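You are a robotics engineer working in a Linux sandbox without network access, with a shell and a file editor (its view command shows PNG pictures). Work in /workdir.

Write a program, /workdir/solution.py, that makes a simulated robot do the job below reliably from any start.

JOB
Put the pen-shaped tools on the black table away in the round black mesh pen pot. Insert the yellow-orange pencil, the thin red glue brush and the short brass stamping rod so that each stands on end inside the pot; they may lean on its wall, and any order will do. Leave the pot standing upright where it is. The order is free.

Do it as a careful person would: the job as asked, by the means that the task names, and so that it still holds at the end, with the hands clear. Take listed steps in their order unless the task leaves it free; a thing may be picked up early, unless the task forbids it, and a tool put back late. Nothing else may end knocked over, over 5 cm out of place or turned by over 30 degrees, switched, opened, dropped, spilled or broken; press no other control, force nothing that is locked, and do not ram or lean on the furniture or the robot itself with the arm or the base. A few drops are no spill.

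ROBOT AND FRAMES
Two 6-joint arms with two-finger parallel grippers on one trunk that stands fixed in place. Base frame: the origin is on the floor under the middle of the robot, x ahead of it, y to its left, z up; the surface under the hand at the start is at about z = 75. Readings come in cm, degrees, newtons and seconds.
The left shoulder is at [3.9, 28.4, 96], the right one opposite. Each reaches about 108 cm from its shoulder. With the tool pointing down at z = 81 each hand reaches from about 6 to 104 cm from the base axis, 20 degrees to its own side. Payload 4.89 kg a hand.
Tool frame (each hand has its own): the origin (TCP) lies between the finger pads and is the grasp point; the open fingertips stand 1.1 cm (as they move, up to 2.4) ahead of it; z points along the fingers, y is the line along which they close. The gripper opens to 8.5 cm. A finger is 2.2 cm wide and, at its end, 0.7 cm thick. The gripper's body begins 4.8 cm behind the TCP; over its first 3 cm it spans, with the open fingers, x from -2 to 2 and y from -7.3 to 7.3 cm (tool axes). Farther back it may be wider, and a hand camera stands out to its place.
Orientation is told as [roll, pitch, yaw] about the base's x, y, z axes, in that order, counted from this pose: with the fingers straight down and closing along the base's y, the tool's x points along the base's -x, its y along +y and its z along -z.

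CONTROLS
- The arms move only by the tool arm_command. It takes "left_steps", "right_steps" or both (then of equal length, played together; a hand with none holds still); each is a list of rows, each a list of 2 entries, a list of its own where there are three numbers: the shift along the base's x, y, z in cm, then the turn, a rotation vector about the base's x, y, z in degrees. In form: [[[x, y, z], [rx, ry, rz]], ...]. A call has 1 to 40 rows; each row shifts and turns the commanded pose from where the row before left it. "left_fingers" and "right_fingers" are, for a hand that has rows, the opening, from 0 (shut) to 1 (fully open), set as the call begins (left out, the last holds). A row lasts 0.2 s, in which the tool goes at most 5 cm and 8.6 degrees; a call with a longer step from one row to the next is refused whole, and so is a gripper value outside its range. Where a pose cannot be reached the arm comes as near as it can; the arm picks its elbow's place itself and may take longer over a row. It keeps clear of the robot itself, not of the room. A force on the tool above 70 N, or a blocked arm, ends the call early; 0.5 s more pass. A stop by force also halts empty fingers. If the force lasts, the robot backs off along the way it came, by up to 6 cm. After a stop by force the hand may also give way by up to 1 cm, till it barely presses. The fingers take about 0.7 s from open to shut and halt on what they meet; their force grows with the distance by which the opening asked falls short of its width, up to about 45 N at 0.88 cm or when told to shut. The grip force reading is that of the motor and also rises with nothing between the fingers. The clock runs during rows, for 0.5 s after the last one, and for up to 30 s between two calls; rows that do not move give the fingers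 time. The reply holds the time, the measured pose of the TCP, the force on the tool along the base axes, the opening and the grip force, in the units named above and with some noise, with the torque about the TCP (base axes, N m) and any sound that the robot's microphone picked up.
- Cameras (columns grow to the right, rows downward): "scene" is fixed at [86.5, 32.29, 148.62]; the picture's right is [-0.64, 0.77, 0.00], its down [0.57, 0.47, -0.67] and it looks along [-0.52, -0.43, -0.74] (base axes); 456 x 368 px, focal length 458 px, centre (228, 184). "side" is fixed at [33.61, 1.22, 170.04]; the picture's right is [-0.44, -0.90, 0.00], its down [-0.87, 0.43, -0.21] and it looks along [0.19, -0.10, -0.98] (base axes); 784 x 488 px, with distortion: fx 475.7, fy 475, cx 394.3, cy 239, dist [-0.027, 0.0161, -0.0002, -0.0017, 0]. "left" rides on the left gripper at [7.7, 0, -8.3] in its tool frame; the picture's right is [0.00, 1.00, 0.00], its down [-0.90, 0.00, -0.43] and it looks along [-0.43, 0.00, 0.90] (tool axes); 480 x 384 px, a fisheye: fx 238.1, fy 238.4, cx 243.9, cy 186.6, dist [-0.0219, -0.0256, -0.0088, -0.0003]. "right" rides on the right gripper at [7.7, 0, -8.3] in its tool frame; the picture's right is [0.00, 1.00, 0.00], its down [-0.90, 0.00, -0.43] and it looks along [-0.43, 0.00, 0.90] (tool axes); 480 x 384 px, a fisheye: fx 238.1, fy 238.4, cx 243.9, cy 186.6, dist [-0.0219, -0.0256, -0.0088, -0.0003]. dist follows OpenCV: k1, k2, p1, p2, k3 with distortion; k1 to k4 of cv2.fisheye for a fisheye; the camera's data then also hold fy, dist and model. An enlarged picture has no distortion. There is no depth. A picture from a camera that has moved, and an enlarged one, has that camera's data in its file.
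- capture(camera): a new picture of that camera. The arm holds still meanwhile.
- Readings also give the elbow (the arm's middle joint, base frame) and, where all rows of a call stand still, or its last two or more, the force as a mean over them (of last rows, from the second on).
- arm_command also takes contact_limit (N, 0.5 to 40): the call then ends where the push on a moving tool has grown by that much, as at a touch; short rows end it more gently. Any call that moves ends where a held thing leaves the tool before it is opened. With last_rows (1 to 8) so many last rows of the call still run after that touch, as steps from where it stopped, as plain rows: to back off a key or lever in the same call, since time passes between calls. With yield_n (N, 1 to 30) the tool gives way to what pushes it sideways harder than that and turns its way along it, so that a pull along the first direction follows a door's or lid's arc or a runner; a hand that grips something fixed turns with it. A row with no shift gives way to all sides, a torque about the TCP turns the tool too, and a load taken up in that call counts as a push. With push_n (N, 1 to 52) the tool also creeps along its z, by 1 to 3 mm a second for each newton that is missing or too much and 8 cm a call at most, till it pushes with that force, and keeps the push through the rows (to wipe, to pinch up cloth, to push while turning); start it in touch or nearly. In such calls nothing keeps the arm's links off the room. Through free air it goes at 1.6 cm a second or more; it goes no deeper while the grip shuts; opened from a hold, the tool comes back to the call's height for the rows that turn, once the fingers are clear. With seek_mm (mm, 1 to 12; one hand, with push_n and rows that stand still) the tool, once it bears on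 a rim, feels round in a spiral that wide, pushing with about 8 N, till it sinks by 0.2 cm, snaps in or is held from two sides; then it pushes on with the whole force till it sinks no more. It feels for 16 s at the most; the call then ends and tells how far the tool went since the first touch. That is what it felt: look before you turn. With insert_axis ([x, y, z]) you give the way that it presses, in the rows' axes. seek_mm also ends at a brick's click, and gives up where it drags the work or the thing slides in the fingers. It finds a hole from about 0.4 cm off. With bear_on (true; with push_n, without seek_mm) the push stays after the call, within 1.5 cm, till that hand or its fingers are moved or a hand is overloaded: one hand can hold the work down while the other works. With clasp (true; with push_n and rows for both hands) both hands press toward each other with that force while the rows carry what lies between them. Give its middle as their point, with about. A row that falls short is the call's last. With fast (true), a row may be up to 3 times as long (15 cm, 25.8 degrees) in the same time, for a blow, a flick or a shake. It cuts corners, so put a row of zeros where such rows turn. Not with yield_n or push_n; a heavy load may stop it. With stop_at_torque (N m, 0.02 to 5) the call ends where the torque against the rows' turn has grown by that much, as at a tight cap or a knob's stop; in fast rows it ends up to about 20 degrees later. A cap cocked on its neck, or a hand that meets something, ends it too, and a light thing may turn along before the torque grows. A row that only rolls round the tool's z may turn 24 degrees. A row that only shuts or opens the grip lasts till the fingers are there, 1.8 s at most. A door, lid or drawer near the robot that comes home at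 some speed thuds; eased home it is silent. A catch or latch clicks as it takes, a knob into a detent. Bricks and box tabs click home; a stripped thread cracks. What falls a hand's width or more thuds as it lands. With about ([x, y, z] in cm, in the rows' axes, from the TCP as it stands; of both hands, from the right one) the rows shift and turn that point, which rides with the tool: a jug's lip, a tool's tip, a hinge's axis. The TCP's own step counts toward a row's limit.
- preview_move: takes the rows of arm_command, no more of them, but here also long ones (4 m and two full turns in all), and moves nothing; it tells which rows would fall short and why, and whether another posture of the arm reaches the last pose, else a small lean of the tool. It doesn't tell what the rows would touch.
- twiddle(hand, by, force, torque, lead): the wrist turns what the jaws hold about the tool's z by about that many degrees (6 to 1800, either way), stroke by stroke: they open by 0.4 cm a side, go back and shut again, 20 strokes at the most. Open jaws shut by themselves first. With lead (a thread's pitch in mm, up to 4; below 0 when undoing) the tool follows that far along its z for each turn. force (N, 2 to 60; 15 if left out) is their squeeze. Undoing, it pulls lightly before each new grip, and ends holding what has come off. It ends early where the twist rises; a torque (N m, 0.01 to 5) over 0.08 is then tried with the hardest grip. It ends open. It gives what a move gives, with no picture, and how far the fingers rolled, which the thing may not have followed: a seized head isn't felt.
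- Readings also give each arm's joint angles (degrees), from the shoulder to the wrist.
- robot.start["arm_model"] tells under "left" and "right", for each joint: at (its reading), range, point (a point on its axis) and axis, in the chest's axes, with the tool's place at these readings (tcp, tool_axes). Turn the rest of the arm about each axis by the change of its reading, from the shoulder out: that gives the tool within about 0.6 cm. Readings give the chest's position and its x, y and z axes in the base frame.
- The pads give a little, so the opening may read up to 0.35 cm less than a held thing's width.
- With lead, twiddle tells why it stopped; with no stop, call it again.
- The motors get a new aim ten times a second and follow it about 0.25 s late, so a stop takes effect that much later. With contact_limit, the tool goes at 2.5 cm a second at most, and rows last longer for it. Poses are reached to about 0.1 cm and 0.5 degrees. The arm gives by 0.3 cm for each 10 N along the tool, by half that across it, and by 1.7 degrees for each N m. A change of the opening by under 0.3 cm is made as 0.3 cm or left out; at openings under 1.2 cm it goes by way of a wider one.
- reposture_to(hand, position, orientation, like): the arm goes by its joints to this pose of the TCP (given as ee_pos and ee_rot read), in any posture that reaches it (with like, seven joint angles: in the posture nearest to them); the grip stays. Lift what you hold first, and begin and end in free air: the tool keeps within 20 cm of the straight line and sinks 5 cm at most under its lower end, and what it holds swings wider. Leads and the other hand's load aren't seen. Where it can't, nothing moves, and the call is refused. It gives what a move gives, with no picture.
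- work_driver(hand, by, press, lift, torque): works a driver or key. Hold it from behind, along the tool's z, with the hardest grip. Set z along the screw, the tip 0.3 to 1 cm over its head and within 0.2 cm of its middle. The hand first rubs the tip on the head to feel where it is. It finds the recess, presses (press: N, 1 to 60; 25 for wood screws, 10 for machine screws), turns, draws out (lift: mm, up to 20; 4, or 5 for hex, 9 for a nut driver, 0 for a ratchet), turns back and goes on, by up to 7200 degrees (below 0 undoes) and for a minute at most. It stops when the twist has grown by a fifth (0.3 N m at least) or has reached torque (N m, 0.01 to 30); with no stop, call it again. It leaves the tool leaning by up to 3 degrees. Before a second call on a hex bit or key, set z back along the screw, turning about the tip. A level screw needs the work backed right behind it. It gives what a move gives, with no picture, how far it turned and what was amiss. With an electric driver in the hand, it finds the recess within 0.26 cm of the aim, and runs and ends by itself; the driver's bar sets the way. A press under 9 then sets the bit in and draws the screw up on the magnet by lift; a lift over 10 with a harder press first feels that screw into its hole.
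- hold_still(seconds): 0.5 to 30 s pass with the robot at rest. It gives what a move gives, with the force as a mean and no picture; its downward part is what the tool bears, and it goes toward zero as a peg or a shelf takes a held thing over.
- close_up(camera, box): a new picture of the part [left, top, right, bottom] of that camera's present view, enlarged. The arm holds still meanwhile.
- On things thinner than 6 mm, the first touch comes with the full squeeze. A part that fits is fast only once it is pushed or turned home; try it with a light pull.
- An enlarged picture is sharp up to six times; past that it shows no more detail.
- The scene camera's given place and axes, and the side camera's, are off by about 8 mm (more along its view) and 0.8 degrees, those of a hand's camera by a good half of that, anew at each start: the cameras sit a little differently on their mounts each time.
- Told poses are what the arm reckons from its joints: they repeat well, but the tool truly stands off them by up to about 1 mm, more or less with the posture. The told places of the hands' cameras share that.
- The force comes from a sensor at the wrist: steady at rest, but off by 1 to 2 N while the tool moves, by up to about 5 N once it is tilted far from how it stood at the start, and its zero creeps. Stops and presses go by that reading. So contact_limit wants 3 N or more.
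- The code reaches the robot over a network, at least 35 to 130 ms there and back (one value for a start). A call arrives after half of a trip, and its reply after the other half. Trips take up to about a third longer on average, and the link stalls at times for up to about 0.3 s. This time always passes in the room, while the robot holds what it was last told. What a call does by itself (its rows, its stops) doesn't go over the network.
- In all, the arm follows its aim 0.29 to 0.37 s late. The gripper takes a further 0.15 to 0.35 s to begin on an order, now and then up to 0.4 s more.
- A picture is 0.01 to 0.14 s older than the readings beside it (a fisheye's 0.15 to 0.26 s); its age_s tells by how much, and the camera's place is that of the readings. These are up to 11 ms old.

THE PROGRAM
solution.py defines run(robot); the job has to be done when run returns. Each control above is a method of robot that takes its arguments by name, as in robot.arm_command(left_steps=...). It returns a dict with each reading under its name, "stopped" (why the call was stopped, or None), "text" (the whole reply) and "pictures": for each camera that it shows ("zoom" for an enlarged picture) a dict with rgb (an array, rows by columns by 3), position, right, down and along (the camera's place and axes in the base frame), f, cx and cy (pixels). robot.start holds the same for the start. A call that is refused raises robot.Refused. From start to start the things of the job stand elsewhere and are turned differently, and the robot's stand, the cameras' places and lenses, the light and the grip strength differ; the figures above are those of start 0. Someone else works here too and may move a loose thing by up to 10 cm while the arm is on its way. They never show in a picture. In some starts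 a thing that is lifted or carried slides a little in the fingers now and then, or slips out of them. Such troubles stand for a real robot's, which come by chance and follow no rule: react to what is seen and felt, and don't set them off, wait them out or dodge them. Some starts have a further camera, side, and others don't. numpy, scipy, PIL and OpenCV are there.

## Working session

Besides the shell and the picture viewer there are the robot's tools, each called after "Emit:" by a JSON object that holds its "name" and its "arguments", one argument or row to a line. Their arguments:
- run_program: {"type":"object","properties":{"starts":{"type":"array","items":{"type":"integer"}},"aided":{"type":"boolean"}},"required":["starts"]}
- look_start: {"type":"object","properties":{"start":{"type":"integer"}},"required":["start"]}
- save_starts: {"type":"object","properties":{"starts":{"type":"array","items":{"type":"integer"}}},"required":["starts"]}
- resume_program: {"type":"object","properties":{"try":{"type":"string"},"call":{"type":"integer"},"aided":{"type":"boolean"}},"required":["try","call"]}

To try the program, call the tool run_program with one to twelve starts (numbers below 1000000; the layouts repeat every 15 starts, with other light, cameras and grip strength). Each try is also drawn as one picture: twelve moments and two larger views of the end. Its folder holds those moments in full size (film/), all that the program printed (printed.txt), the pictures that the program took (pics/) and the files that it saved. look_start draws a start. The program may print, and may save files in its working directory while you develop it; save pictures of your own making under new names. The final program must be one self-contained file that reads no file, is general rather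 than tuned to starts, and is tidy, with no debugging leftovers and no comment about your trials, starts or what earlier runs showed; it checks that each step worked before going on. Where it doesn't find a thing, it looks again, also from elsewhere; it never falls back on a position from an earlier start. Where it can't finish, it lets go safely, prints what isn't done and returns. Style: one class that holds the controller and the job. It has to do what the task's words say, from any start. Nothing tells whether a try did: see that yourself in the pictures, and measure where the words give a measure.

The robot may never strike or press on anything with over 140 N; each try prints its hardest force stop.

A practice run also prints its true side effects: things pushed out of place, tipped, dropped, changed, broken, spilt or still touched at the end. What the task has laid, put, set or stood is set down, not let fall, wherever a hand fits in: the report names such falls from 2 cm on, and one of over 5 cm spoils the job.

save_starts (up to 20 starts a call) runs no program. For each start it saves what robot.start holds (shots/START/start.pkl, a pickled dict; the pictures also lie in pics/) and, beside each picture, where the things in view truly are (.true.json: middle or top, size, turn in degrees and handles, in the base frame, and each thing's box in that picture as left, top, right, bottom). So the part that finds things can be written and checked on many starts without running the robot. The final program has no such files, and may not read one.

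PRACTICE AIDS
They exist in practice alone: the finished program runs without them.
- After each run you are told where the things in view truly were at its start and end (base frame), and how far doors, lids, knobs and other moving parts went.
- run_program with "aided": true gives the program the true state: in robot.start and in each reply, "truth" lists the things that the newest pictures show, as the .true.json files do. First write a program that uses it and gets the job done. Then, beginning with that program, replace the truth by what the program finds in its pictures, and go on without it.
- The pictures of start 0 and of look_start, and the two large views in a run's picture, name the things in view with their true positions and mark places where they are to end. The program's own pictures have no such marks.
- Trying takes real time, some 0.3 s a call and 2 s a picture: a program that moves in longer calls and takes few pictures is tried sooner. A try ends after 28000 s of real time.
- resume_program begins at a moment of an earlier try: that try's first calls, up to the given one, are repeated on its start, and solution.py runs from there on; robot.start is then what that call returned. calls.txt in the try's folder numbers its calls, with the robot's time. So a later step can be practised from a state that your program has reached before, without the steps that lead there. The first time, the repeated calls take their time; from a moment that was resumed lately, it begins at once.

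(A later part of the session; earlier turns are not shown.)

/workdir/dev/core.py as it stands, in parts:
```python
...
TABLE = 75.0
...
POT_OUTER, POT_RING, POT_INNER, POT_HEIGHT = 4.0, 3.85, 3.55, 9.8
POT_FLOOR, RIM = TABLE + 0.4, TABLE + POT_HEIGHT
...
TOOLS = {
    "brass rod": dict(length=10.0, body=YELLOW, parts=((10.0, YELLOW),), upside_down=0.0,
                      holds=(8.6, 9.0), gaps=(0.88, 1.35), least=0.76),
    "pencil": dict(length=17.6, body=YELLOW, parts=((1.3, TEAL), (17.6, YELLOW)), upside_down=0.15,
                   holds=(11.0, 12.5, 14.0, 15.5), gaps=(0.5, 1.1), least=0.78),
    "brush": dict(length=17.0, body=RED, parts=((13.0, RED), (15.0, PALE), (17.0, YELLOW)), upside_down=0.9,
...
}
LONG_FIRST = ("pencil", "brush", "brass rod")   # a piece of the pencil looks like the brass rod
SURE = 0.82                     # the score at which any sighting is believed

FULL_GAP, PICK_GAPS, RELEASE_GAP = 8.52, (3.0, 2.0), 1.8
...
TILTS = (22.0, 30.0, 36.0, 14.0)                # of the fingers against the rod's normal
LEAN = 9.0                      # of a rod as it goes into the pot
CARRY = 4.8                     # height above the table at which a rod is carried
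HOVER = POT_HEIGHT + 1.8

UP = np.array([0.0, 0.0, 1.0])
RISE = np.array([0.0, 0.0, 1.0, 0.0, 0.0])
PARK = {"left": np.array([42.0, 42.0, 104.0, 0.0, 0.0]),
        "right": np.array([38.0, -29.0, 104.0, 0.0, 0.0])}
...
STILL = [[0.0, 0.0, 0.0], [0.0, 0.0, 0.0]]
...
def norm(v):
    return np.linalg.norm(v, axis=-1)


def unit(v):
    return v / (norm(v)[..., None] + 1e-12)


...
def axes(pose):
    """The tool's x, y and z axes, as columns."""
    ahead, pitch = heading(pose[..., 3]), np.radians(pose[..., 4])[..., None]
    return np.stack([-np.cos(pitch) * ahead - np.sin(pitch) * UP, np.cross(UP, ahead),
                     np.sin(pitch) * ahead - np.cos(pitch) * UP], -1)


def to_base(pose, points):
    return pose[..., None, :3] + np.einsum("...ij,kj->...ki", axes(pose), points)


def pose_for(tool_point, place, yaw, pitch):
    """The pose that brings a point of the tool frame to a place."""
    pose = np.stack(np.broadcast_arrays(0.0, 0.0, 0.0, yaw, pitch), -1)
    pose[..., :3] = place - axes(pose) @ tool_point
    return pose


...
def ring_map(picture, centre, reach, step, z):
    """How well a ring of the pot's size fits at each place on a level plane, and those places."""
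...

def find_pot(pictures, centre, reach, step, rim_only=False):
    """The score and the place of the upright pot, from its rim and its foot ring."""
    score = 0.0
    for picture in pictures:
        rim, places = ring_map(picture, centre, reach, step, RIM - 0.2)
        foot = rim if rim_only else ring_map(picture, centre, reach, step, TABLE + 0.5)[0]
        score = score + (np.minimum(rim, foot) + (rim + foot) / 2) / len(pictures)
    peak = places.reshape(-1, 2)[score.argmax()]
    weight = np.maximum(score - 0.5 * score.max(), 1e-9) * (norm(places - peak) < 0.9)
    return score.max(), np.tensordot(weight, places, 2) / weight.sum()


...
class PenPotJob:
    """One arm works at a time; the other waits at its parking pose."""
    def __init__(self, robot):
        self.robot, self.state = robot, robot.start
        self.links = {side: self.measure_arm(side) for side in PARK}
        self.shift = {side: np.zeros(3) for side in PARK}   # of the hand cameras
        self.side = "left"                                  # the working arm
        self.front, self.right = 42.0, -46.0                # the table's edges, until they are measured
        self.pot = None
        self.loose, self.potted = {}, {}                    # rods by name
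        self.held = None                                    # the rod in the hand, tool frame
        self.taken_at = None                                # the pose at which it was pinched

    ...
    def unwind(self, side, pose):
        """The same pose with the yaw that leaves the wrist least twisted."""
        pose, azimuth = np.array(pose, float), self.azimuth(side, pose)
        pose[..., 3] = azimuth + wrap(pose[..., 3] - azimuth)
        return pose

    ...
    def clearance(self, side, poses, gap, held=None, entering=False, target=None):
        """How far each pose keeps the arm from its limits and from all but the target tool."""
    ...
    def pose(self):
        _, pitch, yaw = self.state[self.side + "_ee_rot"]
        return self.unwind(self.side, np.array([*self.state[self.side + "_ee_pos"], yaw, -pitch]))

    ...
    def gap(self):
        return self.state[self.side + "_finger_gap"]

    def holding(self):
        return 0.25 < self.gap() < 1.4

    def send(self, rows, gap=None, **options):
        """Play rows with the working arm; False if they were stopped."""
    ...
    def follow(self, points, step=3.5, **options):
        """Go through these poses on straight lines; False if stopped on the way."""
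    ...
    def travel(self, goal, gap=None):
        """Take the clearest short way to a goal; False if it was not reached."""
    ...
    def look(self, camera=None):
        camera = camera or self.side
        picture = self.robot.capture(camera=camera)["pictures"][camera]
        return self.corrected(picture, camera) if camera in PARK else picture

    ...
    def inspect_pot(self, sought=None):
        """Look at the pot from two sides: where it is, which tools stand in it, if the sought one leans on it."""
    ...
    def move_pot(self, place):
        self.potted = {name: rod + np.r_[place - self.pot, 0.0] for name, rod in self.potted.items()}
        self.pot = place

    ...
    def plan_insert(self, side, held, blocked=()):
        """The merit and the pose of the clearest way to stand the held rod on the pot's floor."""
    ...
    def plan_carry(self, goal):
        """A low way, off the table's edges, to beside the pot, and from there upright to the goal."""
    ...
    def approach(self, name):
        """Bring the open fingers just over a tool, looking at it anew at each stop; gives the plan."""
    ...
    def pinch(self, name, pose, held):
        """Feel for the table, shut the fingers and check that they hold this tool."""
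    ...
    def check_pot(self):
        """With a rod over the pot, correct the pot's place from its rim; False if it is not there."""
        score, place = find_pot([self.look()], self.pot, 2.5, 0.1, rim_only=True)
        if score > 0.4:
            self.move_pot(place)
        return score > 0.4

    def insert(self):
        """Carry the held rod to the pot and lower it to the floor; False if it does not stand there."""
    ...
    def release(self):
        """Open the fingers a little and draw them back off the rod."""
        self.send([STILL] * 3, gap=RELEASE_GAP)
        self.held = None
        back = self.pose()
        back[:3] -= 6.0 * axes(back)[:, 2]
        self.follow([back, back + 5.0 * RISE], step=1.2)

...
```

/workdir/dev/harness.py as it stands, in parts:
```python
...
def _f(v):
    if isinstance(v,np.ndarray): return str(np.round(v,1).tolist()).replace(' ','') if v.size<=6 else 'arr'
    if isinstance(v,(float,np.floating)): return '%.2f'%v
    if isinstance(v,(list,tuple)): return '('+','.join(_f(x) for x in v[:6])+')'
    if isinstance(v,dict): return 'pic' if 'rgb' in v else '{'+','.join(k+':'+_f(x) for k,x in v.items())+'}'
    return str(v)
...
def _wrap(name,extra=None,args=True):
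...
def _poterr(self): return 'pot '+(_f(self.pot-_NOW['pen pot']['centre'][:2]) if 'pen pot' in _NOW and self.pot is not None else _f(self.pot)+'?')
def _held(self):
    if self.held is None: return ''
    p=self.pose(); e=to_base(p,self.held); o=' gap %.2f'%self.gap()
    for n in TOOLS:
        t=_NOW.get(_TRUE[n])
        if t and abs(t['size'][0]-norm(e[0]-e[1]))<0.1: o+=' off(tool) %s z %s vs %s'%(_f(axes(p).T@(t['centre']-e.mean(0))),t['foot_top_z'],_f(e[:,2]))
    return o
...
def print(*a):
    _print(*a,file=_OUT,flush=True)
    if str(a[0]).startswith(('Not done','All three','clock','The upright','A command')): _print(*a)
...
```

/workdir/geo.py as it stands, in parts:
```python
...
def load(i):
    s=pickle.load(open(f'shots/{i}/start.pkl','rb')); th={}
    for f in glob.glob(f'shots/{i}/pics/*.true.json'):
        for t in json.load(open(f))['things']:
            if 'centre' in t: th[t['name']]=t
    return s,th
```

```bash
cd /workdir; sed -n 420,900p dev/core.py
```

```text
        stretch = first - link["base"]
        span = norm(stretch)
        bend = (link["upper"] ** 2 + span ** 2 - link["fore"] ** 2) / (2 * link["upper"] * span)
        lift = (np.arctan2(stretch[..., 2], (stretch * outward).sum(-1)) + np.arccos(np.clip(bend, -1, 1)))[..., None]
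        elbow = link["base"] + link["upper"] * (np.cos(lift) * outward + np.sin(lift) * UP)
        twist = bearing(-np.einsum("...i,...ij->...j", wrist_axis, frame))
        spare = np.min([link["upper"] + link["fore"] - 0.7 - span, span - 20, (168 - np.abs(twist)) / 3], 0)
        arm = [(third, 5.0), (third - 2 * frame[..., 2], 4.8), ((third + second) / 2, 4.8), (second, 5.5),
               ((first + second) / 2, 4.8), (first - 1.5 * np.sign(link["offset"]) * across, 5.0),
               (elbow, 7.0), (elbow + link["offset"] * across, 7.0)]
        arm += [(first + share * (elbow - first), 4.8) for share in (0.0, 0.2, 0.4, 0.6, 0.8)]
        centres, radii = zip(*arm)
        return np.concatenate([to_base(pose, balls[:, :3]), np.stack(centres, -2)], -2), np.r_[balls[:, 3], radii], spare

    def clearance(self, side, poses, gap, held=None, entering=False, target=None):
        """How far each pose keeps the arm from its limits and from all but the target tool."""
        balls = hand_balls(gap)
        if held is not None:
            balls = np.vstack([balls, np.c_[np.linspace(*held, 14), np.full(14, ROD)]])
        centres, radii, spare = self.body(side, poses, balls)
        big = radii > 2.15
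        idle = "right" if side == "left" else "left"
        idle_centres, idle_radii, _ = self.body(idle, PARK[idle], hand_balls(FULL_GAP)[12:])
        apart = (norm(centres[..., big, None, :] - idle_centres) - idle_radii).min(-1) - 3.0
        above = centres[..., big, 2] - TABLE - 3.5
        free = [centres[..., 1] - (self.right - WALL_GAP) - 1.5]
        if self.pot is not None:
            outward = norm(centres[..., :2] - self.pot) - POT_OUTER
            outward = np.maximum(outward, POT_INNER - POT_OUTER - outward) if entering else outward
            over = centres[..., 2] - RIM
            free.append(np.hypot(np.maximum(outward, 0), np.maximum(over, 0)) + np.minimum(np.maximum(outward, over), 0))
        free += [rod_distance(centres, rod) - ROD for name, rod in self.loose.items() if name != target]
        free += [rod_distance(centres, rod) - ROD - 0.3 for rod in self.potted.values()]
        return np.min([spare, (np.minimum(apart, above) - radii[big]).min(-1), (np.min(free, 0) - radii).min(-1)], 0)

    # ---- moving

    def pose(self):
        _, pitch, yaw = self.state[self.side + "_ee_rot"]
        return self.unwind(self.side, np.array([*self.state[self.side + "_ee_pos"], yaw, -pitch]))

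    def frame(self, side):
        return Rotation.from_euler("xyz", self.state[side + "_ee_rot"], degrees=True).as_matrix() * [-1, 1, -1]

    def gap(self):
        return self.state[self.side + "_finger_gap"]

    def holding(self):
        return 0.25 < self.gap() < 1.4

    def send(self, rows, gap=None, **options):
        """Play rows with the working arm; False if they were stopped."""
        if gap is not None:
            options[self.side + "_fingers"] = gap / FULL_GAP
        for i in range(0, len(rows), 40):
            self.state = self.robot.arm_command(**{self.side + "_steps": rows[i:i + 40]}, **options)
            if self.state["stopped"]:
                return False
        return True

    def follow(self, points, step=3.5, **options):
        """Go through these poses on straight lines; False if stopped on the way."""
        start = self.pose()
        poses = along([start, *points], step)
        frames = [self.frame(self.side), *axes(poses)]
        shifts = np.diff(np.vstack([start, poses])[:, :3], axis=0)
        turns = [Rotation.from_matrix(b @ a.T).as_rotvec(degrees=True) for a, b in zip(frames, frames[1:])]
        return self.send([[s.tolist(), t.tolist()] for s, t in zip(shifts, turns)], **options)

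    def arrived(self, goal):
        off = self.pose() - goal
        return norm(off[:3]) < 0.6 and norm(wrap(off[3:])) < 3.0

    def open_ways(self, goal):
        """Ways to a goal: straight or raised, directly or drawn in toward the shoulder."""
        start = self.pose()
        for rise, drawn_in in product((0, 4, 8, 13, 19, 26), (0, 12)):
            level = min(start[2], goal[2]) + rise
            first, last = at_least(start, level), at_least(goal, level)
            middle = (first + last) / 2
            middle[:2] += drawn_in * unit(self.links[self.side]["base"][:2] - middle[:2])
            yield [start, first, middle, last, goal]

    def travel(self, goal, gap=None):
        """Take the clearest short way to a goal; False if it was not reached."""
        goal = self.unwind(self.side, goal)

        def merit(way):
            poses = along(way, 2.0)
            clear = self.clearance(self.side, poses, max(self.gap(), gap or 0.0), self.held)
            room = np.minimum(clear, 3.0)
            return room.min() + 0.05 * (room - 3.0).sum() - 0.01 * len(poses)

        return self.follow(max(self.open_ways(goal), key=merit)[1:], gap=gap) and self.arrived(goal)

    def use(self, side):
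        if side != self.side:
            self.travel(PARK[self.side])
            self.side = side

    # ---- looking

    def look(self, camera=None):
        camera = camera or self.side
        picture = self.robot.capture(camera=camera)["pictures"][camera]
        return self.corrected(picture, camera) if camera in PARK else picture

    def corrected(self, picture, side):
        return dict(picture, position=picture["position"] + self.frame(side) @ self.shift[side])

    def view_poses(self, place, distance, sideways=(0.0,), sides=tuple(PARK)):
        """The arm and the poses from which its camera sees a place as steeply as it can."""
        best = None
        for side, pitch, turn in product(sides, range(-10, 51, 10), (0, -25, 25)):
            yaw = bearing(place - self.links[side]["base"]) + turn
            poses = pose_for(CAMERA + distance * SIGHT, place + np.outer(sideways, heading(yaw + 90)),
                             np.full(len(sideways), yaw), pitch)
            clear = self.clearance(side, poses, FULL_GAP).min()
            merit = min(clear, 2.0) - 0.02 * pitch - 0.004 * abs(turn) + 0.5 * (side == self.side)
            if best is None or merit > best[0]:
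                best = merit, side, poses
        return best[1:]

    def view(self, place, distance, gap=PICK_GAPS[0], **options):
        side, poses = self.view_poses(place, distance, **options)
        self.use(side)
        pictures = []
        for pose in poses:
            self.travel(pose, gap)
            pictures.append(self.look())
        return pictures

    def sightings(self, picture, centre=WORK_CENTRE, reach=WORK_REACH, step=0.2, sought=None):
        """The tools that a picture shows lying on the table; less proof is asked of the sought one."""
        raised = {**self.potted, **{name: rod for name, rod in self.loose.items() if not lies(rod)}}
        candidates, found = find_lying(picture, centre, reach, step, raised.values()), {}
        for rank, name in enumerate(LONG_FIRST):
            longer = [rod for other, rod in {**self.loose, **found}.items() if other in LONG_FIRST[:rank]]
            for score, rod in sorted(candidates[name], key=lambda candidate: candidate[0]):
                points = np.linspace(*rod, 9)
                on_table = (rod.mean(0)[:2] > [self.front + 0.3, self.right]).all()
                in_pot = self.pot is not None and norm(points[:, :2] - self.pot).min() < POT_INNER
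                taken = any(np.median(rod_distance(points, other)) < 0.6 for other in longer)
                enough = score >= (TOOLS[name]["least"] if name == sought else SURE)
                if enough and on_table and not (in_pot or taken or name in raised):
                    found[name] = rod
        return found

    def survey(self):
        """Park the arms, set their cameras right, and find the table's edges and the tools."""
        for self.side in PARK:
            self.travel(PARK[self.side], FULL_GAP)
        pictures = [self.look(camera) for camera in self.robot.start["pictures"] if camera not in PARK]
        for side, station in zip(PARK, STATIONS):
            picture, = self.view(np.array([*station, TABLE]), 42.0, FULL_GAP, sides=(side,))
            fingers = dict(picture, rgb=np.minimum(picture["rgb"], self.robot.start["pictures"][side]["rgb"]))
            shift, score = camera_shift(fingers, self.pose()[:3], self.frame(side), self.gap())
            if score > 0.4:
                self.shift[side] = shift
            pictures.append(self.corrected(picture, side))
        self.front = table_edge(pictures, (47.0, 0.0), (11.0, 40.0), 0) or self.front
        self.right = table_edge(pictures, (68.0, -51.0), (14.0, 11.0), 1) or self.right
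        for picture in pictures[-2:]:
            self.loose.update(self.sightings(picture))
        return pictures

    def locate_pot(self, pictures):
        """Find the pot in these pictures, or else from the stations, and confirm it from close by."""
        guesses = sorted((find_pot([p], WORK_CENTRE, WORK_REACH, 0.2) for p in pictures), key=lambda g: -g[0])
        places = [place for score, place in guesses if score > 0.3] + [np.array(s) for s in STATIONS]
        for self.pot in places:
            if self.inspect_pot():
                return True
        self.pot = None
        return False

    def inspect_pot(self, sought=None):
        """Look at the pot from two sides: where it is, which tools stand in it, if the sought one leans on it."""
        for _ in range(3):
            pictures = self.view(np.array([*self.pot, TABLE + POT_HEIGHT / 2]), 30.0, sideways=(-7.0, 7.0))
            score, place = find_pot(pictures, self.pot, 14.0, 0.1)
            moved = norm(place - self.pot)
            if score < (0.3 if moved < 2.0 else 0.45):
                return False
            self.move_pot(place)
            if moved < 4.0:
                break
        first, second = (self.sightings(picture, self.pot, 26.0, sought=sought) for picture in pictures)
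        self.loose.update({name: rod for name, rod in first.items()
                           if name in second and norm(rod.mean(0) - second[name].mean(0)) < 0.9})
        before, self.potted, maps = self.potted, {}, [tints(picture["rgb"]) for picture in pictures]
        for name in (n for n in LONG_FIRST if n not in self.loose):
            if name == LONG_FIRST[-1] and name in before and self.potted:
                self.potted[name] = before[name]        # the longer tools hide the short rod
                continue
            others = [*self.loose.values(), *self.potted.values()] if TOOLS[name]["body"] == YELLOW else []
            free = [image * (1 - covered(picture, others))[..., None] for picture, image in zip(pictures, maps)]
            score, rod = find_leaning(pictures, free, name, self.pot, outside=name == sought)
            inside = norm(rod[0, :2] - self.pot) < POT_OUTER
            if score >= (TOOLS[name]["least"] if inside else SURE):
                (self.potted if inside else self.loose)[name] = rod
        return True

    def move_pot(self, place):
        self.potted = {name: rod + np.r_[place - self.pot, 0.0] for name, rod in self.potted.items()}
        self.pot = place

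    def search(self, name, near):
        """Look for a tool near a place, at the pot, all over the table and through the fixed cameras."""
        def found():
            return name in self.loose or name in self.potted

        places = [near, *sorted(STATIONS, key=lambda station: norm(station - near))]
        places.insert(0 if norm(near - self.pot) < 20.0 else 1, None)
        for place in places:
            if place is None:
                self.inspect_pot(name)
            else:
                self.loose.update(self.sightings(*self.view(np.array([*place, TABLE]), 38.0), sought=name))
            if found():
                return
        self.travel(PARK[self.side])
        for camera in self.robot.start["pictures"]:
            if not found():
                self.loose.update(self.sightings(self.look(camera), sought=name))

    # ---- planning

    def plan_insert(self, side, held, blocked=()):
        """The merit and the pose of the clearest way to stand the held rod on the pot's floor."""
        facing = bearing(self.pot - self.links[side]["base"][:2])
        turn, ahead, aside = grid(np.arange(-75, 76, 15.0), [-0.6, 0.0, 0.6, 1.1], [-1.6, -0.8, 0.0, 0.8, 1.6]).reshape(-1, 3).T
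        yaw = facing + turn
        foot = np.r_[self.pot, POT_FLOOR] + ahead[:, None] * heading(yaw) + aside[:, None] * heading(yaw + 90)
        footward = held[0] - held[1]
        poses = pose_for(held[0], foot, yaw, 90 - LEAN - np.degrees(np.arctan2(footward[2], footward[0])))
        way_in = poses[:, None] + np.outer(np.linspace(0, HOVER, 10), RISE)
        clear = self.clearance(side, way_in, RELEASE_GAP, held, entering=True).min(-1)
        merit = 2 * np.minimum(clear, 0.5) - 0.001 * np.abs(turn) - 0.2 * np.abs(aside) + 0.3 * (ahead - 1.1)
        for place in blocked:
            merit -= 2.0 * ramp(norm(foot[:, :2] - place[:2]), 2.0, 0.0)
        return merit.max(), poses[merit.argmax()]

    def plan_pick(self, name):
        """The arm, pose, finger gap and held rod with which a tool is best pinched and put away."""
        tool, options = TOOLS[name], []
        ways = (1, -1) if lies(self.loose[name]) else (1,)
        for side, way, tilt, hold, gap in product(PARK, ways, TILTS, tool["holds"], PICK_GAPS):
            foot, top = self.loose[name][::way]
            run = unit(top - foot)
            point, held = pinched(name, tilt, hold)
            pose = self.unwind(side, pose_for(point, foot + hold * run, bearing(run), np.degrees(np.arcsin(run[2])) - tilt))
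            clear = self.clearance(side, pose + np.outer([0, 3, 6, 9], RISE), gap, target=name).min()
            merit = min(clear, 1.5) - 0.1 * (TILTS.index(tilt) + tool["holds"].index(hold) + 3 * PICK_GAPS.index(gap))
            merit -= tool["upside_down"] * (way < 0) + 0.005 * norm(pose[:2] - self.links[side]["base"][:2])
            merit -= 0.002 * abs(pose[3] - bearing(self.pot - self.links[side]["base"][:2]))
            merit -= 0.5 * ramp(pose[0], self.front + 2.0, self.front)
            merit += 0.3 * (side == self.side and self.over(pose))
            options.append((merit, side, pose, gap, held, (side, tilt, hold)))
        best, inserts = None, {}
        for merit, side, pose, gap, held, key in sorted(options, key=lambda o: -o[0]):
            if best is not None and merit + 1.0 <= best[0]:
                break
            if key not in inserts:
                inserts[key] = min(self.plan_insert(side, held)[0], 1.0)
            if best is None or merit + inserts[key] > best[0]:
                best = merit + inserts[key], side, pose, gap, held
        return best[1:]

    def over(self, pose):
        off = self.pose() - pose
        return norm(off[:2]) < 1.2 and norm(wrap(off[3:])) < 5.0 and off[2] < 10.0

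    def fall_risk(self, poses):
        """How likely the held rod, slipping out at each pose, ends off the table or among other things."""
        middle = to_base(poses, self.held).mean(-2)
        spread = 5.0 + 0.6 * (middle[:, 2] - TABLE)
        to_edge = np.minimum(middle[:, 0] - self.front, middle[:, 1] - self.right)
        dangers = ((1.0, to_edge), (0.2, self.front + FREE_DEPTH - middle[:, 0]),
                   (0.2, norm(middle[:, :2] - self.pot) - POT_OUTER))
        return 0.02 * spread + sum(weight * np.exp(-(np.maximum(room, 0) / spread) ** 2) for weight, room in dangers)

    def plan_carry(self, goal):
        """A low way, off the table's edges, to beside the pot, and from there upright to the goal."""
        start = self.pose()
        lifted = at_least(start + 1.8 * RISE, TABLE + FINGER_TIP + CARRY)
        inward = unit(np.array(WORK_CENTRE) * [1, 0] + [0, 0.7 * start[1]] - start[:2])
        ways = list(self.open_ways(goal))
        for shift, way, far, low in product((0, 7), range(0, 360, 30), (10, 15), (False, True)):
            beside = np.r_[self.pot + far * heading(way)[:2], goal[2:]]
            points = [start, start + 1.8 * RISE, lifted + np.r_[shift * inward, 0, 0, 0]]
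            ways.append(points + [np.r_[beside[:2], lifted[2], goal[3], start[4]]] * low + [beside, goal])

        def merit(way):
            poses = along(way, 2.5)
            room = np.minimum(self.clearance(self.side, poses, 1.0, self.held), 2.0)
            sunk = np.maximum(TABLE + CARRY - to_base(poses, self.held)[3:, :, 2].min(-1), 0)
            return (3 * min(room.min(), 1.0) + 0.3 * (room - 2.0).sum() - 0.1 * sunk.sum()
                    - 0.2 * self.fall_risk(poses).sum())

        return max(ways, key=merit)[1:]

    # ---- the steps

    def approach(self, name):
        """Bring the open fingers just over a tool, looking at it anew at each stop; gives the plan."""
        low = False
        for _ in range(8):
            side, pose, gap, held = self.plan_pick(name)
            if side != self.side or not self.over(pose):
                self.use(side)
                low, reached = False, self.travel(pose + 9.0 * RISE, gap)
            elif low:
                return pose, held
            else:
                low, reached = True, self.follow([pose + 2.2 * RISE], step=0.5, gap=gap, contact_limit=6)
            if not reached:
                break
            if lies(self.loose[name]):
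                seen = self.sightings(self.look(), self.loose[name].mean(0)[:2], 22.0, 0.1, name)
                if name not in seen:
                    break
                self.loose.update(seen)
        self.follow([at_least(self.pose(), RIM + 2.0)])
        return None

    def pinch(self, name, pose, held):
        """Feel for the table, shut the fingers and check that they hold this tool."""
        if self.follow([pose + 0.6 * RISE], step=0.5, contact_limit=6):
            self.follow([pose - 0.4 * RISE], step=0.15, contact_limit=4)
        lower = pose[2] - self.pose()[2]
        if lower > -0.45:
            self.send([STILL] * 2, gap=0.0)
            if TOOLS[name]["gaps"][0] < self.gap() < TOOLS[name]["gaps"][1]:
                self.held, self.taken_at = held + lower * axes(pose)[2], self.pose()
                return True
        self.send([STILL] * 2, gap=PICK_GAPS[0])
        self.follow([self.pose() + 10.0 * RISE])
        return False

    def check_pot(self):
        """With a rod over the pot, correct the pot's place from its rim; False if it is not there."""
        score, place = find_pot([self.look()], self.pot, 2.5, 0.1, rim_only=True)
        if score > 0.4:
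            self.move_pot(place)
        return score > 0.4

    def insert(self):
        """Carry the held rod to the pot and lower it to the floor; False if it does not stand there."""
        final = self.unwind(self.side, self.plan_insert(self.side, self.held)[1])
        if not (self.follow(self.plan_carry(final + HOVER * RISE), step=2.5) and self.holding() and self.check_pot()):
            return False
        blocked = []
        for _ in range(4):
            final = self.unwind(self.side, self.plan_insert(self.side, self.held, blocked)[1])
            if not (self.travel(final + HOVER * RISE) and self.holding()):
                return False
            if self.follow([final + 1.5 * RISE], step=0.5, contact_limit=4):
                self.follow([final - 0.8 * RISE], step=0.12, contact_limit=3.5)
            if not self.holding() or self.pose()[2] < final[2] + 1.8:
                return self.holding()
            blocked.append(to_base(final, self.held)[0])
            self.follow([final + HOVER * RISE], step=1.5)
        return False

    def release(self):
        """Open the fingers a little and draw them back off the rod."""
        self.send([STILL] * 3, gap=RELEASE_GAP)
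        self.held = None
        back = self.pose()
        back[:3] -= 6.0 * axes(back)[:, 2]
        self.follow([back, back + 5.0 * RISE], step=1.2)

    def put_back(self):
        """Lay the held rod down where it was taken."""
        self.travel(self.taken_at + CARRY * RISE)
        self.follow([self.taken_at], step=0.3, contact_limit=4)
        self.release()

    def put_away(self, name, near):
        """One try at a tool that was last seen near a place; gives the place to look next."""
        if name not in self.loose:
            self.search(name, near)
        if name not in self.loose:
            return None
        near = self.loose[name].mean(0)[:2]
        plan = self.approach(name)
        del self.loose[name]
        if plan is None or not self.pinch(name, *plan):
            return near
        if self.insert():
            self.potted[name] = to_base(self.pose(), self.held)
            self.release()
        elif self.holding():
            self.put_back()
        else:
            near, self.held = to_base(self.pose(), self.held).mean(0)[:2], None
            self.follow([at_least(self.pose(), RIM + 4.0)], step=2.0, gap=RELEASE_GAP)
            return near
        if not self.inspect_pot():
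            self.travel(PARK[self.side])
            self.locate_pot([self.look("scene")])
        return near if self.pot is None else self.pot

    def work(self):
        if not self.locate_pot(self.survey()):
            return
        near = {name: np.array(WORK_CENTRE) for name in TOOLS}
        for name in list(TOOLS) * 2:
            for _ in range(8):
                if name in self.potted or self.pot is None:
                    break
                place = self.put_away(name, near[name])
                if place is None:
                    break
                near[name] = place

    def run(self):
        try:
            self.work()
        except self.robot.Refused as refusal:
            print("A command was refused:", refusal)
            if self.held is not None and self.holding():
                self.put_back()
        self.travel(PARK[self.side])
        if self.pot is None:
            print("The upright pen pot was not found.")
        missing = [name for name in TOOLS if name not in self.potted]
        print("Not done, not seen standing in the pot: " + ", ".join(missing) if missing
              else "All three tools stand in the pot.")


def run(robot):
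    PenPotJob(robot).run()
```

```bash
cd /workdir; cat dev/harness.py; cat dev/build.sh; cat dev/d.sh; cat dev/show.py; ls runs dev
```

```text
# ==== development harness
import pickle as _pk, time as _tm, functools as _ft
_TRUE={"brass rod":"brass flower stamp","pencil":"pencil","brush":"glue brush"}
_LOG=[]; _T={}; _NOW={}
def _f(v):
    if isinstance(v,np.ndarray): return str(np.round(v,1).tolist()).replace(' ','') if v.size<=6 else 'arr'
    if isinstance(v,(float,np.floating)): return '%.2f'%v
    if isinstance(v,(list,tuple)): return '('+','.join(_f(x) for x in v[:6])+')'
    if isinstance(v,dict): return 'pic' if 'rgb' in v else '{'+','.join(k+':'+_f(x) for k,x in v.items())+'}'
    return str(v)
def _true_rod(n):
    t=_NOW.get(_TRUE[n])
    if not t: return None
    L=t['size'][0]; h=t['foot_top_z'][1]-t['foot_top_z'][0]; a=np.radians(np.arange(6,90.)); w=t['size'][1]*(1 if L<11 else 0.5)
    return '%s LEAN %d'%(t['centre'],np.degrees(a[np.abs(L*np.cos(a)+w*np.sin(a)-h).argmin()])+0.5)
_oi=PenPotJob.__init__
def _init(self,robot):
    _oi(self,robot); global _JOB; _JOB=self
PenPotJob.__init__=_init
def _look(self,camera=None):
    camera=camera or self.side
    r=self.robot.capture(camera=camera); p=r['pictures'][camera]
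    p=self.corrected(p,camera) if camera in PARK else p
    _NOW.clear(); _NOW.update({t['name']:t for t in r.get('truth',[]) if 'centre' in t}); _T.update(_NOW)
    import sys
    fr=sys._getframe(1); st=[]
    while fr: st.append(fr.f_code.co_name); fr=fr.f_back
    _LOG.append(dict(pic=p,truth=dict(_NOW),stack=st,pose=self.pose(),side=self.side,camera=camera,held=self.held,pot=self.pot,potted=dict(self.potted),loose=dict(self.loose),clock=self.state['clock'],gap=self.gap(),front=self.front,right=self.right))
    return p
PenPotJob.look=_look
def _wrap(name,extra=None,args=True):
    f=getattr(PenPotJob,name)
    @_ft.wraps(f)
    def g(self,*a,**k):
        t=_tm.process_time(); r=f(self,*a,**k)
        x=extra(self,r,*a,**k) if extra else ''
        if x is not None: print('%6.1f %s%s -> %s %s [%.1fs #%d]'%(self.state['clock'],name,_f(a) if args else '',_f(r) if args else '',x,_tm.process_time()-t,len(_LOG)-1))
        return r
    setattr(PenPotJob,name,g)
def _err(self,n,rod):
    t=_NOW.get(_TRUE[n]); return _f(rod.mean(0)-t['centre']) if t else _f(rod.mean(0))+'?'
def _poterr(self): return 'pot '+(_f(self.pot-_NOW['pen pot']['centre'][:2]) if 'pen pot' in _NOW and self.pot is not None else _f(self.pot)+'?')
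def _held(self):
    if self.held is None: return ''
    p=self.pose(); e=to_base(p,self.held); o=' gap %.2f'%self.gap()
    for n in TOOLS:
        t=_NOW.get(_TRUE[n])
        if t and abs(t['size'][0]-norm(e[0]-e[1]))<0.1: o+=' off(tool) %s z %s vs %s'%(_f(axes(p).T@(t['centre']-e.mean(0))),t['foot_top_z'],_f(e[:,2]))
    return o
_wrap('send',lambda s,r,rows,**k: None if r else 'STOP rows %d %s | %s gap %.2f at %s'%(len(rows),k,s.state['stopped'][:75],s.gap(),_f(s.pose())),False)
_wrap('travel',lambda s,r,goal,*a,**k: None if r else '!! at %s'%_f(s.pose()))
_wrap('sightings',lambda s,r,*a,**k:' '.join(n+_err(s,n,r[n]) for n in r),False)
_wrap('survey',lambda s,r:'front %.1f right %.1f shift %s'%(s.front,s.right,_f(s.shift)),False)
_wrap('inspect_pot',lambda s,r,*a:_poterr(s)+' potted '+' '.join(n+_err(s,n,v)+'lean%d'%np.degrees(np.arccos(unit(v[1]-v[0])[2])) for n,v in s.potted.items()))
_wrap('check_pot',lambda s,r:_poterr(s)+_held(s))
_wrap('plan_pick',lambda s,r,n:'%s %s %s gap %.0f hold %.1f clear %.1f ins %.1f'%(n,r[0],_f(r[1]),r[2],norm(r[3][0]-[0,0,2]),s.clearance(r[0],r[1],r[2],target=n),s.plan_insert(r[0],r[3])[0]),False)
_wrap('plan_carry',lambda s,r,g:'%s clear %.1f rows %d'%(_f(r),s.clearance(s.side,along([s.pose(),*r],2.5),1.0,s.held).min(),len(along([s.pose(),*r],2.5))),False)
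_wrap('pinch',lambda s,r,n,p,h:'%s gap %.2f F %.0f dz %.2f'%(r,s.gap(),s.state[s.side+'_gripper_force'],s.pose()[2]-p[2]),False)
_wrap('insert',lambda s,r:'yaw %.0f gap %.2f foot %s'%(s.pose()[3],s.gap(),_f(to_base(s.pose(),s.held)[0]-np.r_[s.pot,POT_FLOOR])))
for _n in ('search','put_back','put_away','locate_pot'): _wrap(_n)
def _spy(name,fmt):
    f=globals()[name]
    def g(*a,**k):
        r=f(*a,**k); print('       ',name,fmt(r,*a,**k)); return r
    globals()[name]=g
_spy('find_pot',lambda r,*a,**k:'%.2f %s'%(r[0],_f(r[1]-_NOW['pen pot']['centre'][:2]) if 'pen pot' in _NOW else _f(r[1])+'?'))
_spy('find_leaning',lambda r,p,m,n,pot,outside:'%s %.2f %s true %s'%(n,r[0],_f(r[1]),_true_rod(n)))
_spy('camera_shift',lambda r,*a:_f(r))
_spy('find_lying',lambda r,*a:' '.join('%s:%s'%(n,_f(sorted([s[0] for s in v],reverse=True)[:2])) for n,v in r.items()))
_print=print; _OUT=open('detail.txt','w')
def print(*a):
    _print(*a,file=_OUT,flush=True)
    if str(a[0]).startswith(('Not done','All three','clock','The upright','A command')): _print(*a)
def run(robot):
    try: PenPotJob(robot).run()
    finally: _pk.dump(_LOG,open('log.pkl','wb'))
    print('clock',[_true_rod(n) for n in TOOLS] if _NOW else '',_JOB.state['clock'],'pictures',len(_LOG))
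#!/bin/bash
cd /workdir
if [ "$1" = final ]; then cp dev/core.py solution.py; else cat dev/core.py dev/harness.py > solution.py; fi
python3 -m py_compile solution.py && rm -rf __pycache__ && wc -l solution.py
#!/bin/bash
grep -v "find_lying\|camera_shift\|put_away\|search(\|as much as" /workdir/runs/$1/detail.txt | grep -v "find_leaning .* 0\.[0-4]" | sed -e 's/\[[0-9.]*s #/[#/; s/plan_pick -> //; s/sightings ->/see/; s/the held thing left the tool.*gap/DROP gap/' | awk '!/^ *[0-9.]+ see +\[#/' | grep "${2:-.}" | cut -c1-${3:-190}
import sys,pickle,cv2,numpy as np
sys.path.insert(0,'/workdir/dev'); from core import *
L=pickle.load(open('/workdir/runs/%s/log.pkl'%sys.argv[1],'rb')); mode=sys.argv[2]; ims=[]
for k in sys.argv[3:]:
    e=L[int(k)]; p=e['pic']; im=p['rgb'][:,:,::-1].copy()
    if mode=='pot':
        c=project(p,np.r_[e['pot'],80.0])[0].astype(int); im=cv2.copyMakeBorder(im,100,100,100,100,0)[c[1]+20:c[1]+180,c[0]+20:c[0]+180]
        im=cv2.resize(im,(384,384),interpolation=cv2.INTER_CUBIC)
    else:
        c=np.zeros((384,480,3),np.uint8); s=min(480/im.shape[1],384/im.shape[0]); im=cv2.resize(im,None,fx=s,fy=s); c[:im.shape[0],:im.shape[1]]=im; im=c
    cv2.putText(im,k+' '+e['stack'][1],(5,16),0,0.5,(0,255,0),1); ims.append(im)
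n=4 if mode=='pot' else 3
while len(ims)%n: ims.append(np.zeros_like(ims[0]))
cv2.imwrite('/workdir/v/a.png',np.vstack([np.hstack(ims[k:k+n]) for k in range(0,len(ims),n)]))
dev:
aided.py
build.sh
core.py
d.sh
harness.py
mont.py
shifts.pkl
show.py
summ.sh
t_cal.py
t_col.py
t_det.py
t_det2.py
t_fp.py
t_hover.py
t_hue.py
t_lean.py
t_show.py
vis.py

runs:
002_start0
003_start0
003_start1
003_start2
004_start0
004_start2
004_start3
004_start4
005_start12
005_start4
006_start1
007_start0
007_start2
007_start3
007_start4
007_start5
007_start6
007_start7
008_start10
008_start11
008_start8
008_start9
```

```bash
cd /workdir; ls shots; cat > dev/t_scene.py <<'E'
import sys,pickle,json,glob,numpy as np
sys.path.insert(0,'/workdir/dev'); from core import *
for d in sorted(glob.glob('/workdir/runs/00[78]*/log.pkl')):
    L=pickle.load(open(d,'rb'))
    for e in L[:2]:
        if e['camera'] in PARK or 'pen pot' not in e['truth']: continue
        c=np.array(e['truth']['pen pot']['centre'][:2]); p=e['pic']
        s,pl=find_pot([p],c,13.0,0.2)
        rim,places=ring_map(p,c,13.0,0.2,RIM-0.2); foot=ring_map(p,c,13.0,0.2,TABLE+0.5)[0]
        sc=np.minimum(rim,foot)+(rim+foot)/2
        print(d.split('/')[3],e['camera'],'%.2f'%s,np.round(pl-c,1),'second %.2f'%sc[norm(places-pl)>1.5].max())
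E
python3 dev/t_scene.py; for r in runs/00[78]*; do echo $r; dev/d.sh $(basename $r) 'DROP' 150; done
```

```text
0
1
10
11
12
13
14
2
3
4
5
6
7
8
9
007_start2 scene 0.92 [-0.4  0.4] second 0.21
007_start2 side 0.74 [0.4 0.5] second 0.22
007_start4 scene 1.09 [-1.3 -0.5] second 0.29
007_start4 side 0.69 [-0.3  0.4] second 0.25
008_start9 scene 0.83 [-0.5 -1.7] second 0.24
008_start9 side 0.59 [-0.1  0.4] second 0.40
runs/007_start0
runs/007_start2
  42.0 send ->  STOP rows 20 {} | stopped in row 5 (left hand): DROP gap 0.00 at [68.3,27.3,83.4,6.3,-29.3] [#7]
runs/007_start3
runs/007_start4
runs/007_start5
runs/007_start6
  49.3 send ->  STOP rows 22 {'contact_limit': 4} | stopped in row 13 (left hand): DROP gap 0.00 at [68.0,-3.4,90.8,-36.2,40.1] [#8]
 165.8 send ->  STOP rows 22 {} | stopped in row 8 (right hand): DROP gap 0.00 at [73.1,-22.9,86.3,22.5,-4.5] [#35]
 184.1 send ->  STOP rows 20 {} | stopped in row 9 (right hand): DROP gap 0.00 at [71.8,-18.1,90.6,23.3,14.6] [#38]
 205.2 send ->  STOP rows 21 {} | stopped in row 8 (right hand): DROP gap 0.00 at [72.6,-14.8,89.2,21.4,8.3] [#42]
 269.7 send ->  STOP rows 29 {} | stopped in row 12 (right hand): DROP gap 0.00 at [58.7,-8.9,89.8,70.7,11.4] [#51]
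runs/007_start7
runs/008_start10
  86.1 send ->  STOP rows 50 {} | stopped in row 7 (left hand): DROP gap 0.00 at [73.2,3.6,82.1,77.9,-21.8] [#13]
runs/008_start11
  40.7 send ->  STOP rows 24 {} | stopped in row 13 (right hand): DROP gap 0.00 at [80.4,-2.2,90.3,-11.5,10.9] [#7]
  73.7 send ->  STOP rows 7 {'gap': None} | stopped in row 7 (right hand): DROP gap 0.00 at [85.6,-15.6,96.4,18.6,44.9] [#12]
 103.7 send ->  STOP rows 34 {} | stopped in row 25 (right hand): DROP gap 0.00 at [78.1,-6.8,95.6,37.7,44.7] [#16]
 578.6 send ->  STOP rows 24 {} | stopped in row 5 (right hand): DROP gap 0.00 at [63.9,-36.0,82.0,54.6,-22.0] [#102]
 713.1 send ->  STOP rows 23 {} | stopped in row 7 (right hand): DROP gap 0.00 at [65.5,-32.4,83.5,50.7,-15.7] [#127]
 741.8 send ->  STOP rows 34 {} | stopped in row 34 (right hand): DROP gap 0.00 at [85.0,-13.9,99.4,18.7,59.1] [#130]
 788.0 send ->  STOP rows 31 {'gap': None} | stopped in row 22 (left hand): DROP gap 0.00 at [71.4,-12.8,96.0,-125.3,-7.8] [#135]
runs/008_start8
runs/008_start9
```

```bash
cd /workdir; dev/d.sh 008_start11 'brush' 200 | head -30; sed -n 1,40p runs/008_start11/calls.txt | cut -c1-150
```

```text
  16.4 see  pencil[0.0,-0.3,0.0] brush[-0.1,0.0,-0.0] brass rod[0.0,-0.0,-0.0] [#3]
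 162.3  brush right [60.7,-41.6,77.6,57.4,-22.0] gap 3 hold 11.6 clear 3.7 ins 0.2 [#23]
 171.7 see  brush[0.1,0.0,-0.0] [#24]
 171.7  brush right [60.9,-41.7,77.6,57.0,-22.0] gap 3 hold 11.6 clear 3.7 ins 0.2 [#24]
 176.7 see  brush[0.0,0.0,-0.0] [#25]
 176.7  brush right [60.8,-41.6,77.6,57.0,-22.0] gap 3 hold 11.6 clear 3.7 ins 0.2 [#25]
 213.9 inspect_pot(brush) -> True pot [-0.0,0.0] potted pencil[-0.3,-0.1,0.4]lean30 brass rod[-0.1,-0.1,-0.2]lean37 [#30]
 223.7 see  brush[-0.1,0.0,-0.0] [#34]
 223.7  brush right [60.7,-41.7,77.6,56.9,-22.0] gap 3 hold 11.6 clear 3.7 ins 0.1 [#34]
 227.4 see  brush[0.2,0.1,-0.0] [#35]
 227.4  brush right [61.0,-41.7,77.6,56.6,-22.0] gap 3 hold 11.6 clear 3.7 ins 0.1 [#35]
 232.5 see  brush[0.1,0.1,-0.0] [#36]
 232.5  brush right [60.9,-41.7,77.6,56.4,-22.0] gap 3 hold 11.6 clear 3.7 ins 0.1 [#36]
 269.8 inspect_pot(brush) -> True pot [-0.0,0.0] potted pencil[-0.3,-0.1,0.4]lean30 brass rod[-0.1,-0.0,-0.2]lean37 [#41]
 279.7 see  brush[-0.1,-0.0,-0.0] [#45]
 279.7  brush right [60.5,-41.7,77.6,56.2,-22.0] gap 3 hold 11.6 clear 3.7 ins 0.1 [#45]
 283.5 see  brush[0.1,0.0,-0.0] [#46]
 283.5  brush right [60.8,-41.7,77.6,56.0,-22.0] gap 3 hold 11.6 clear 3.7 ins 0.1 [#46]
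 288.5 see  brush[0.1,-0.0,-0.0] [#47]
 288.5  brush right [60.7,-41.7,77.6,56.1,-22.0] gap 3 hold 11.6 clear 3.7 ins 0.1 [#47]
 325.6 inspect_pot(brush) -> True pot [-0.0,0.0] potted pencil[-0.2,-0.1,0.4]lean30 brass rod[-0.1,-0.1,-0.2]lean37 [#52]
 335.6 see  brush[-0.0,0.0,-0.0] [#56]
 335.6  brush right [60.5,-41.6,77.6,56.2,-22.0] gap 3 hold 11.6 clear 3.7 ins 0.1 [#56]
 339.3 see  brush[0.1,0.1,-0.0] [#57]
 339.3  brush right [60.7,-41.6,77.6,55.8,-22.0] gap 3 hold 11.6 clear 3.7 ins 0.1 [#57]
 344.3 see  brush[0.1,0.0,-0.0] [#58]
 344.3  brush right [60.6,-41.6,77.6,55.7,-22.0] gap 3 hold 11.6 clear 3.7 ins 0.1 [#58]
 380.9 inspect_pot(brush) -> True pot [-0.0,0.0] potted pencil[-0.3,-0.1,0.4]lean30 brass rod[-0.1,-0.0,-0.2]lean37 [#63]
 390.8 see  brush[-0.1,-0.0,-0.0] [#67]
 390.8  brush right [60.4,-41.6,77.6,55.5,-22.0] gap 3 hold 11.6 clear 3.7 ins 0.2 [#67]
1 3.0 s arm_command
2 5.5 s arm_command
3 5.6 s capture
4 5.7 s capture
5 7.0 s arm_command
6 10.1 s arm_command
7 10.2 s capture
8 13.4 s arm_command
9 16.4 s arm_command
10 16.4 s capture
11 19.8 s arm_command
12 19.8 s capture
13 22.0 s arm_command
14 22.1 s capture
15 26.9 s arm_command
16 27.0 s capture
17 31.1 s arm_command
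18 31.2 s capture
19 33.4 s arm_command
20 35.5 s arm_command
21 37.2 s arm_command
22 40.7 s arm_command
23 42.3 s arm_command
24 44.9 s arm_command
25 44.9 s capture
26 47.1 s arm_command
27 47.2 s capture
28 53.4 s arm_command
29 53.4 s capture
30 57.5 s arm_command
31 57.6 s capture
32 59.7 s arm_command
33 61.9 s arm_command
34 63.4 s arm_command
35 71.3 s arm_command
36 71.3 s capture
37 73.7 s arm_command
38 75.3 s arm_command
39 77.5 s arm_command
40 77.6 s capture
```

```bash
cd /workdir; python3 - <<'E'
import re
s=open('dev/core.py').read()
def rep(a,b,n=1):
    global s
    assert s.count(a)==n,(a,s.count(a))
    s=s.replace(a,b)
rep('''def find_pot(pictures, centre, reach, step, rim_only=False):''','''def find_pot(pictures, centre, reach, step):''')
rep('''        foot = rim if rim_only else ring_map(picture, centre, reach, step, TABLE + 0.5)[0]
''','''        foot = ring_map(picture, centre, reach, step, TABLE + 0.5)[0]
''')
rep('''    def check_pot(self):
        """With a rod over the pot, correct the pot's place from its rim; False if it is not there."""
        score, place = find_pot([self.look()], self.pot, 2.5, 0.1, rim_only=True)
        if score > 0.4:
            self.move_pot(place)
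        return score > 0.4

    def insert(self):
        """Carry the held rod to the pot and lower it to the floor; False if it does not stand there."""
        final = self.unwind(self.side, self.plan_insert(self.side, self.held)[1])
        if not (self.follow(self.plan_carry(final + HOVER * RISE), step=2.5) and self.holding() and self.check_pot()):
            return False
        blocked = []
''','''    def draw_out(self):
        """Raise the held rod toward upright in the middle of the pot and lift it out."""
        yaw, pitch = self.pose()[3:]
        raised = pose_for(self.held.mean(0), np.r_[self.pot, POT_FLOOR + 6.0], yaw, pitch + 16.0)
        return self.follow([raised, raised + HOVER * RISE], step=1.0)

    def insert(self):
        """Carry the held rod to the pot and lower it to the floor; False if it does not stand there."""
        if self.in_pot(to_base(self.pose(), self.held)) and not self.draw_out():
            return False
        final = self.unwind(self.side, self.plan_insert(self.side, self.held)[1])
        if not (self.follow(self.plan_carry(final + HOVER * RISE), step=2.5) and self.holding()):
            return False
        self.watch_pot(self.look("scene"))
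        blocked = []
''')
rep('''        self.pot = place

    def search''','''        self.pot = place

    def watch_pot(self, scene):
        """Follow the pot if a picture of the scene camera shows it moved; the arm may hide it."""
        score, place = find_pot([scene], self.pot, 13.0, 0.2)
        if score > 0.55 and self.scene_error is None and norm(place - self.pot) < 3.5:
            self.scene_error = place - self.pot
        elif score > 0.55 and self.scene_error is not None and norm(place - self.scene_error - self.pot) > 1.3:
            self.move_pot(place - self.scene_error)

    def in_pot(self, rod):
        return norm(rod[0, :2] - self.pot) < POT_OUTER

    def slumped(self, name):
        """Whether the short rod has slid across the pot while it can still be reached."""
        alone = name == SHORT and list(self.potted) == [name]
        return alone and unit(self.potted[name][1] - self.potted[name][0])[2] < np.cos(np.radians(SLUMP))

    def search''')
rep('''            inside = norm(rod[0, :2] - self.pot) < POT_OUTER
            if score >= (TOOLS[name]["least"] if inside else SURE):
                (self.potted if inside else self.loose)[name] = rod
''','''            if score >= (TOOLS[name]["least"] if self.in_pot(rod) else SURE):
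                (self.potted if self.in_pot(rod) else self.loose)[name] = rod
''')
rep('''name == LONG_FIRST[-1] and name in before''','''name == SHORT and name in before''')
rep('''LONG_FIRST = ("pencil", "brush", "brass rod")   # a piece of the pencil looks like the brass rod
''','''SHORT = "brass rod"
LONG_FIRST = ("pencil", "brush", SHORT)         # a piece of the pencil looks like the brass rod
''')
rep('''LEAN = 9.0                      # of a rod as it goes into the pot
''','''LEAN = 9.0                      # of a rod as it goes into the pot
SLUMP = 32.0                    # the lean from which the short rod is stood up anew
''')
rep('''        self.pot = None
        self.loose, self.potted''','''        self.pot = None
        self.scene_error = None                             # how far off the scene camera sees the pot
        self.loose, self.potted''')
rep('''self.taken_at = None                                # the pose at which it was pinched''','''self.taken_at = None                                # the pose at which it was taken off the table''')
rep('''gap, target=name).min()''','''gap, None, True, name).min()''')
rep('''            self.send([STILL] * 2, gap=0.0)
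            if TOOLS[name]["gaps"][0] < self.gap() < TOOLS[name]["gaps"][1]:
                self.held, self.taken_at = held + lower * axes(pose)[2], self.pose()
                return True
        self.send([STILL] * 2, gap=PICK_GAPS[0])
''','''            self.send([STILL] * 2, gap=0.0)
            if TOOLS[name]["gaps"][0] < self.gap() < TOOLS[name]["gaps"][1]:
                self.held = held + lower * axes(pose)[2]
                if self.taken_at is None or not self.in_pot(to_base(pose, held)):
                    self.taken_at = self.pose()
                return True
            self.send([STILL] * 2, gap=RELEASE_GAP)
''')
rep('''        self.travel(self.taken_at + CARRY * RISE)
        self.follow([self.taken_at], step=0.3, contact_limit=4)
        self.release()
''','''        if any(self.holding() and self.travel(self.taken_at + CARRY * RISE) for _ in range(3)):
            self.follow([self.taken_at], step=0.3, contact_limit=4)
        self.release()
''')
rep('''        plan = self.approach(name)
        del self.loose[name]
        if plan is None or not self.pinch(name, *plan):
            return near
        if self.insert():''','''        plan = self.approach(name)
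        del self.loose[name]
        if plan is None or not self.pinch(name, *plan):
            return near
        self.watch_pot(self.look("scene"))
        if self.insert():''')
rep('''            for _ in range(8):
                if name in self.potted or self.pot is None:
                    break
''','''            for tries_left in range(TRIES, 0, -1):
                if tries_left > 2 and self.slumped(name):
                    self.loose[name] = self.potted.pop(name)
                if name in self.potted or self.pot is None:
                    break
''')
rep('''HOVER = POT_HEIGHT + 1.8
''','''HOVER = POT_HEIGHT + 1.8
TRIES = 10                      # at a tool in each of two rounds
''')
rep('''        pictures = [self.look(camera) for camera in self.robot.start["pictures"] if camera not in PARK]
''','''        pictures = [self.look(camera) for camera in ("scene", "side") if camera in self.robot.start["pictures"]]
''')
rep('''            if self.inspect_pot():
                return True
''','''            if self.inspect_pot():
                self.watch_pot(pictures[0])
                return True
''')
open('dev/core.py','w').write(s)
E
grep -n "def locate_pot" -A 12 dev/core.py
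```

```text
590:    def locate_pot(self, pictures):
591-        """Find the pot in these pictures, or else from the stations, and confirm it from close by."""
592-        guesses = sorted((find_pot([p], WORK_CENTRE, WORK_REACH, 0.2) for p in pictures), key=lambda g: -g[0])
593-        places = [place for score, place in guesses if score > 0.3] + [np.array(s) for s in STATIONS]
594-        for self.pot in places:
595-            if self.inspect_pot():
596-                self.watch_pot(pictures[0])
597-                return True
598-        self.pot = None
599-        return False
600-
601-    def inspect_pot(self, sought=None):
602-        """Look at the pot from two sides: where it is, which tools stand in it, if the sought one leans on it."""
```

```bash
cd /workdir; python3 - <<'E'
s=open('dev/core.py').read()
a='''            self.send([STILL] * 2, gap=RELEASE_GAP)
        self.follow([self.pose() + 10.0 * RISE])'''
assert a in s
s=s.replace(a,'''            self.send([STILL] * 2, gap=self.gap() + 1.0)
        self.follow([self.pose() + 10.0 * RISE])''')
open('dev/core.py','w').write(s)
h=open('dev/harness.py').read()
h=h.replace("_wrap('check_pot',lambda s,r:_poterr(s)+_held(s))","""_DROP=[2]
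_ow=PenPotJob.watch_pot
def _watch(self,scene):
    _ow(self,scene)
    if _DROP[0] and self.held is not None and self.pose()[4]>30 and self.pose()[2]>92 and not self.potted:
        _DROP[0]-=1; print('FORCED DROP'); self.send([STILL]*3,gap=2.0); self.send([STILL]*3,gap=0.0)
PenPotJob.watch_pot=_watch
_wrap('watch_pot',lambda s,r,p:_poterr(s)+' err '+_f(s.scene_error)+_held(s),False)
_wrap('draw_out',lambda s,r:'gap %.2f'%s.gap())""")
h=h.replace("s.clearance(r[0],r[1],r[2],target=n)","s.clearance(r[0],r[1],r[2],None,True,n)")
open('dev/harness.py','w').write(h)
E
dev/build.sh
```

```text
967 solution.py
```

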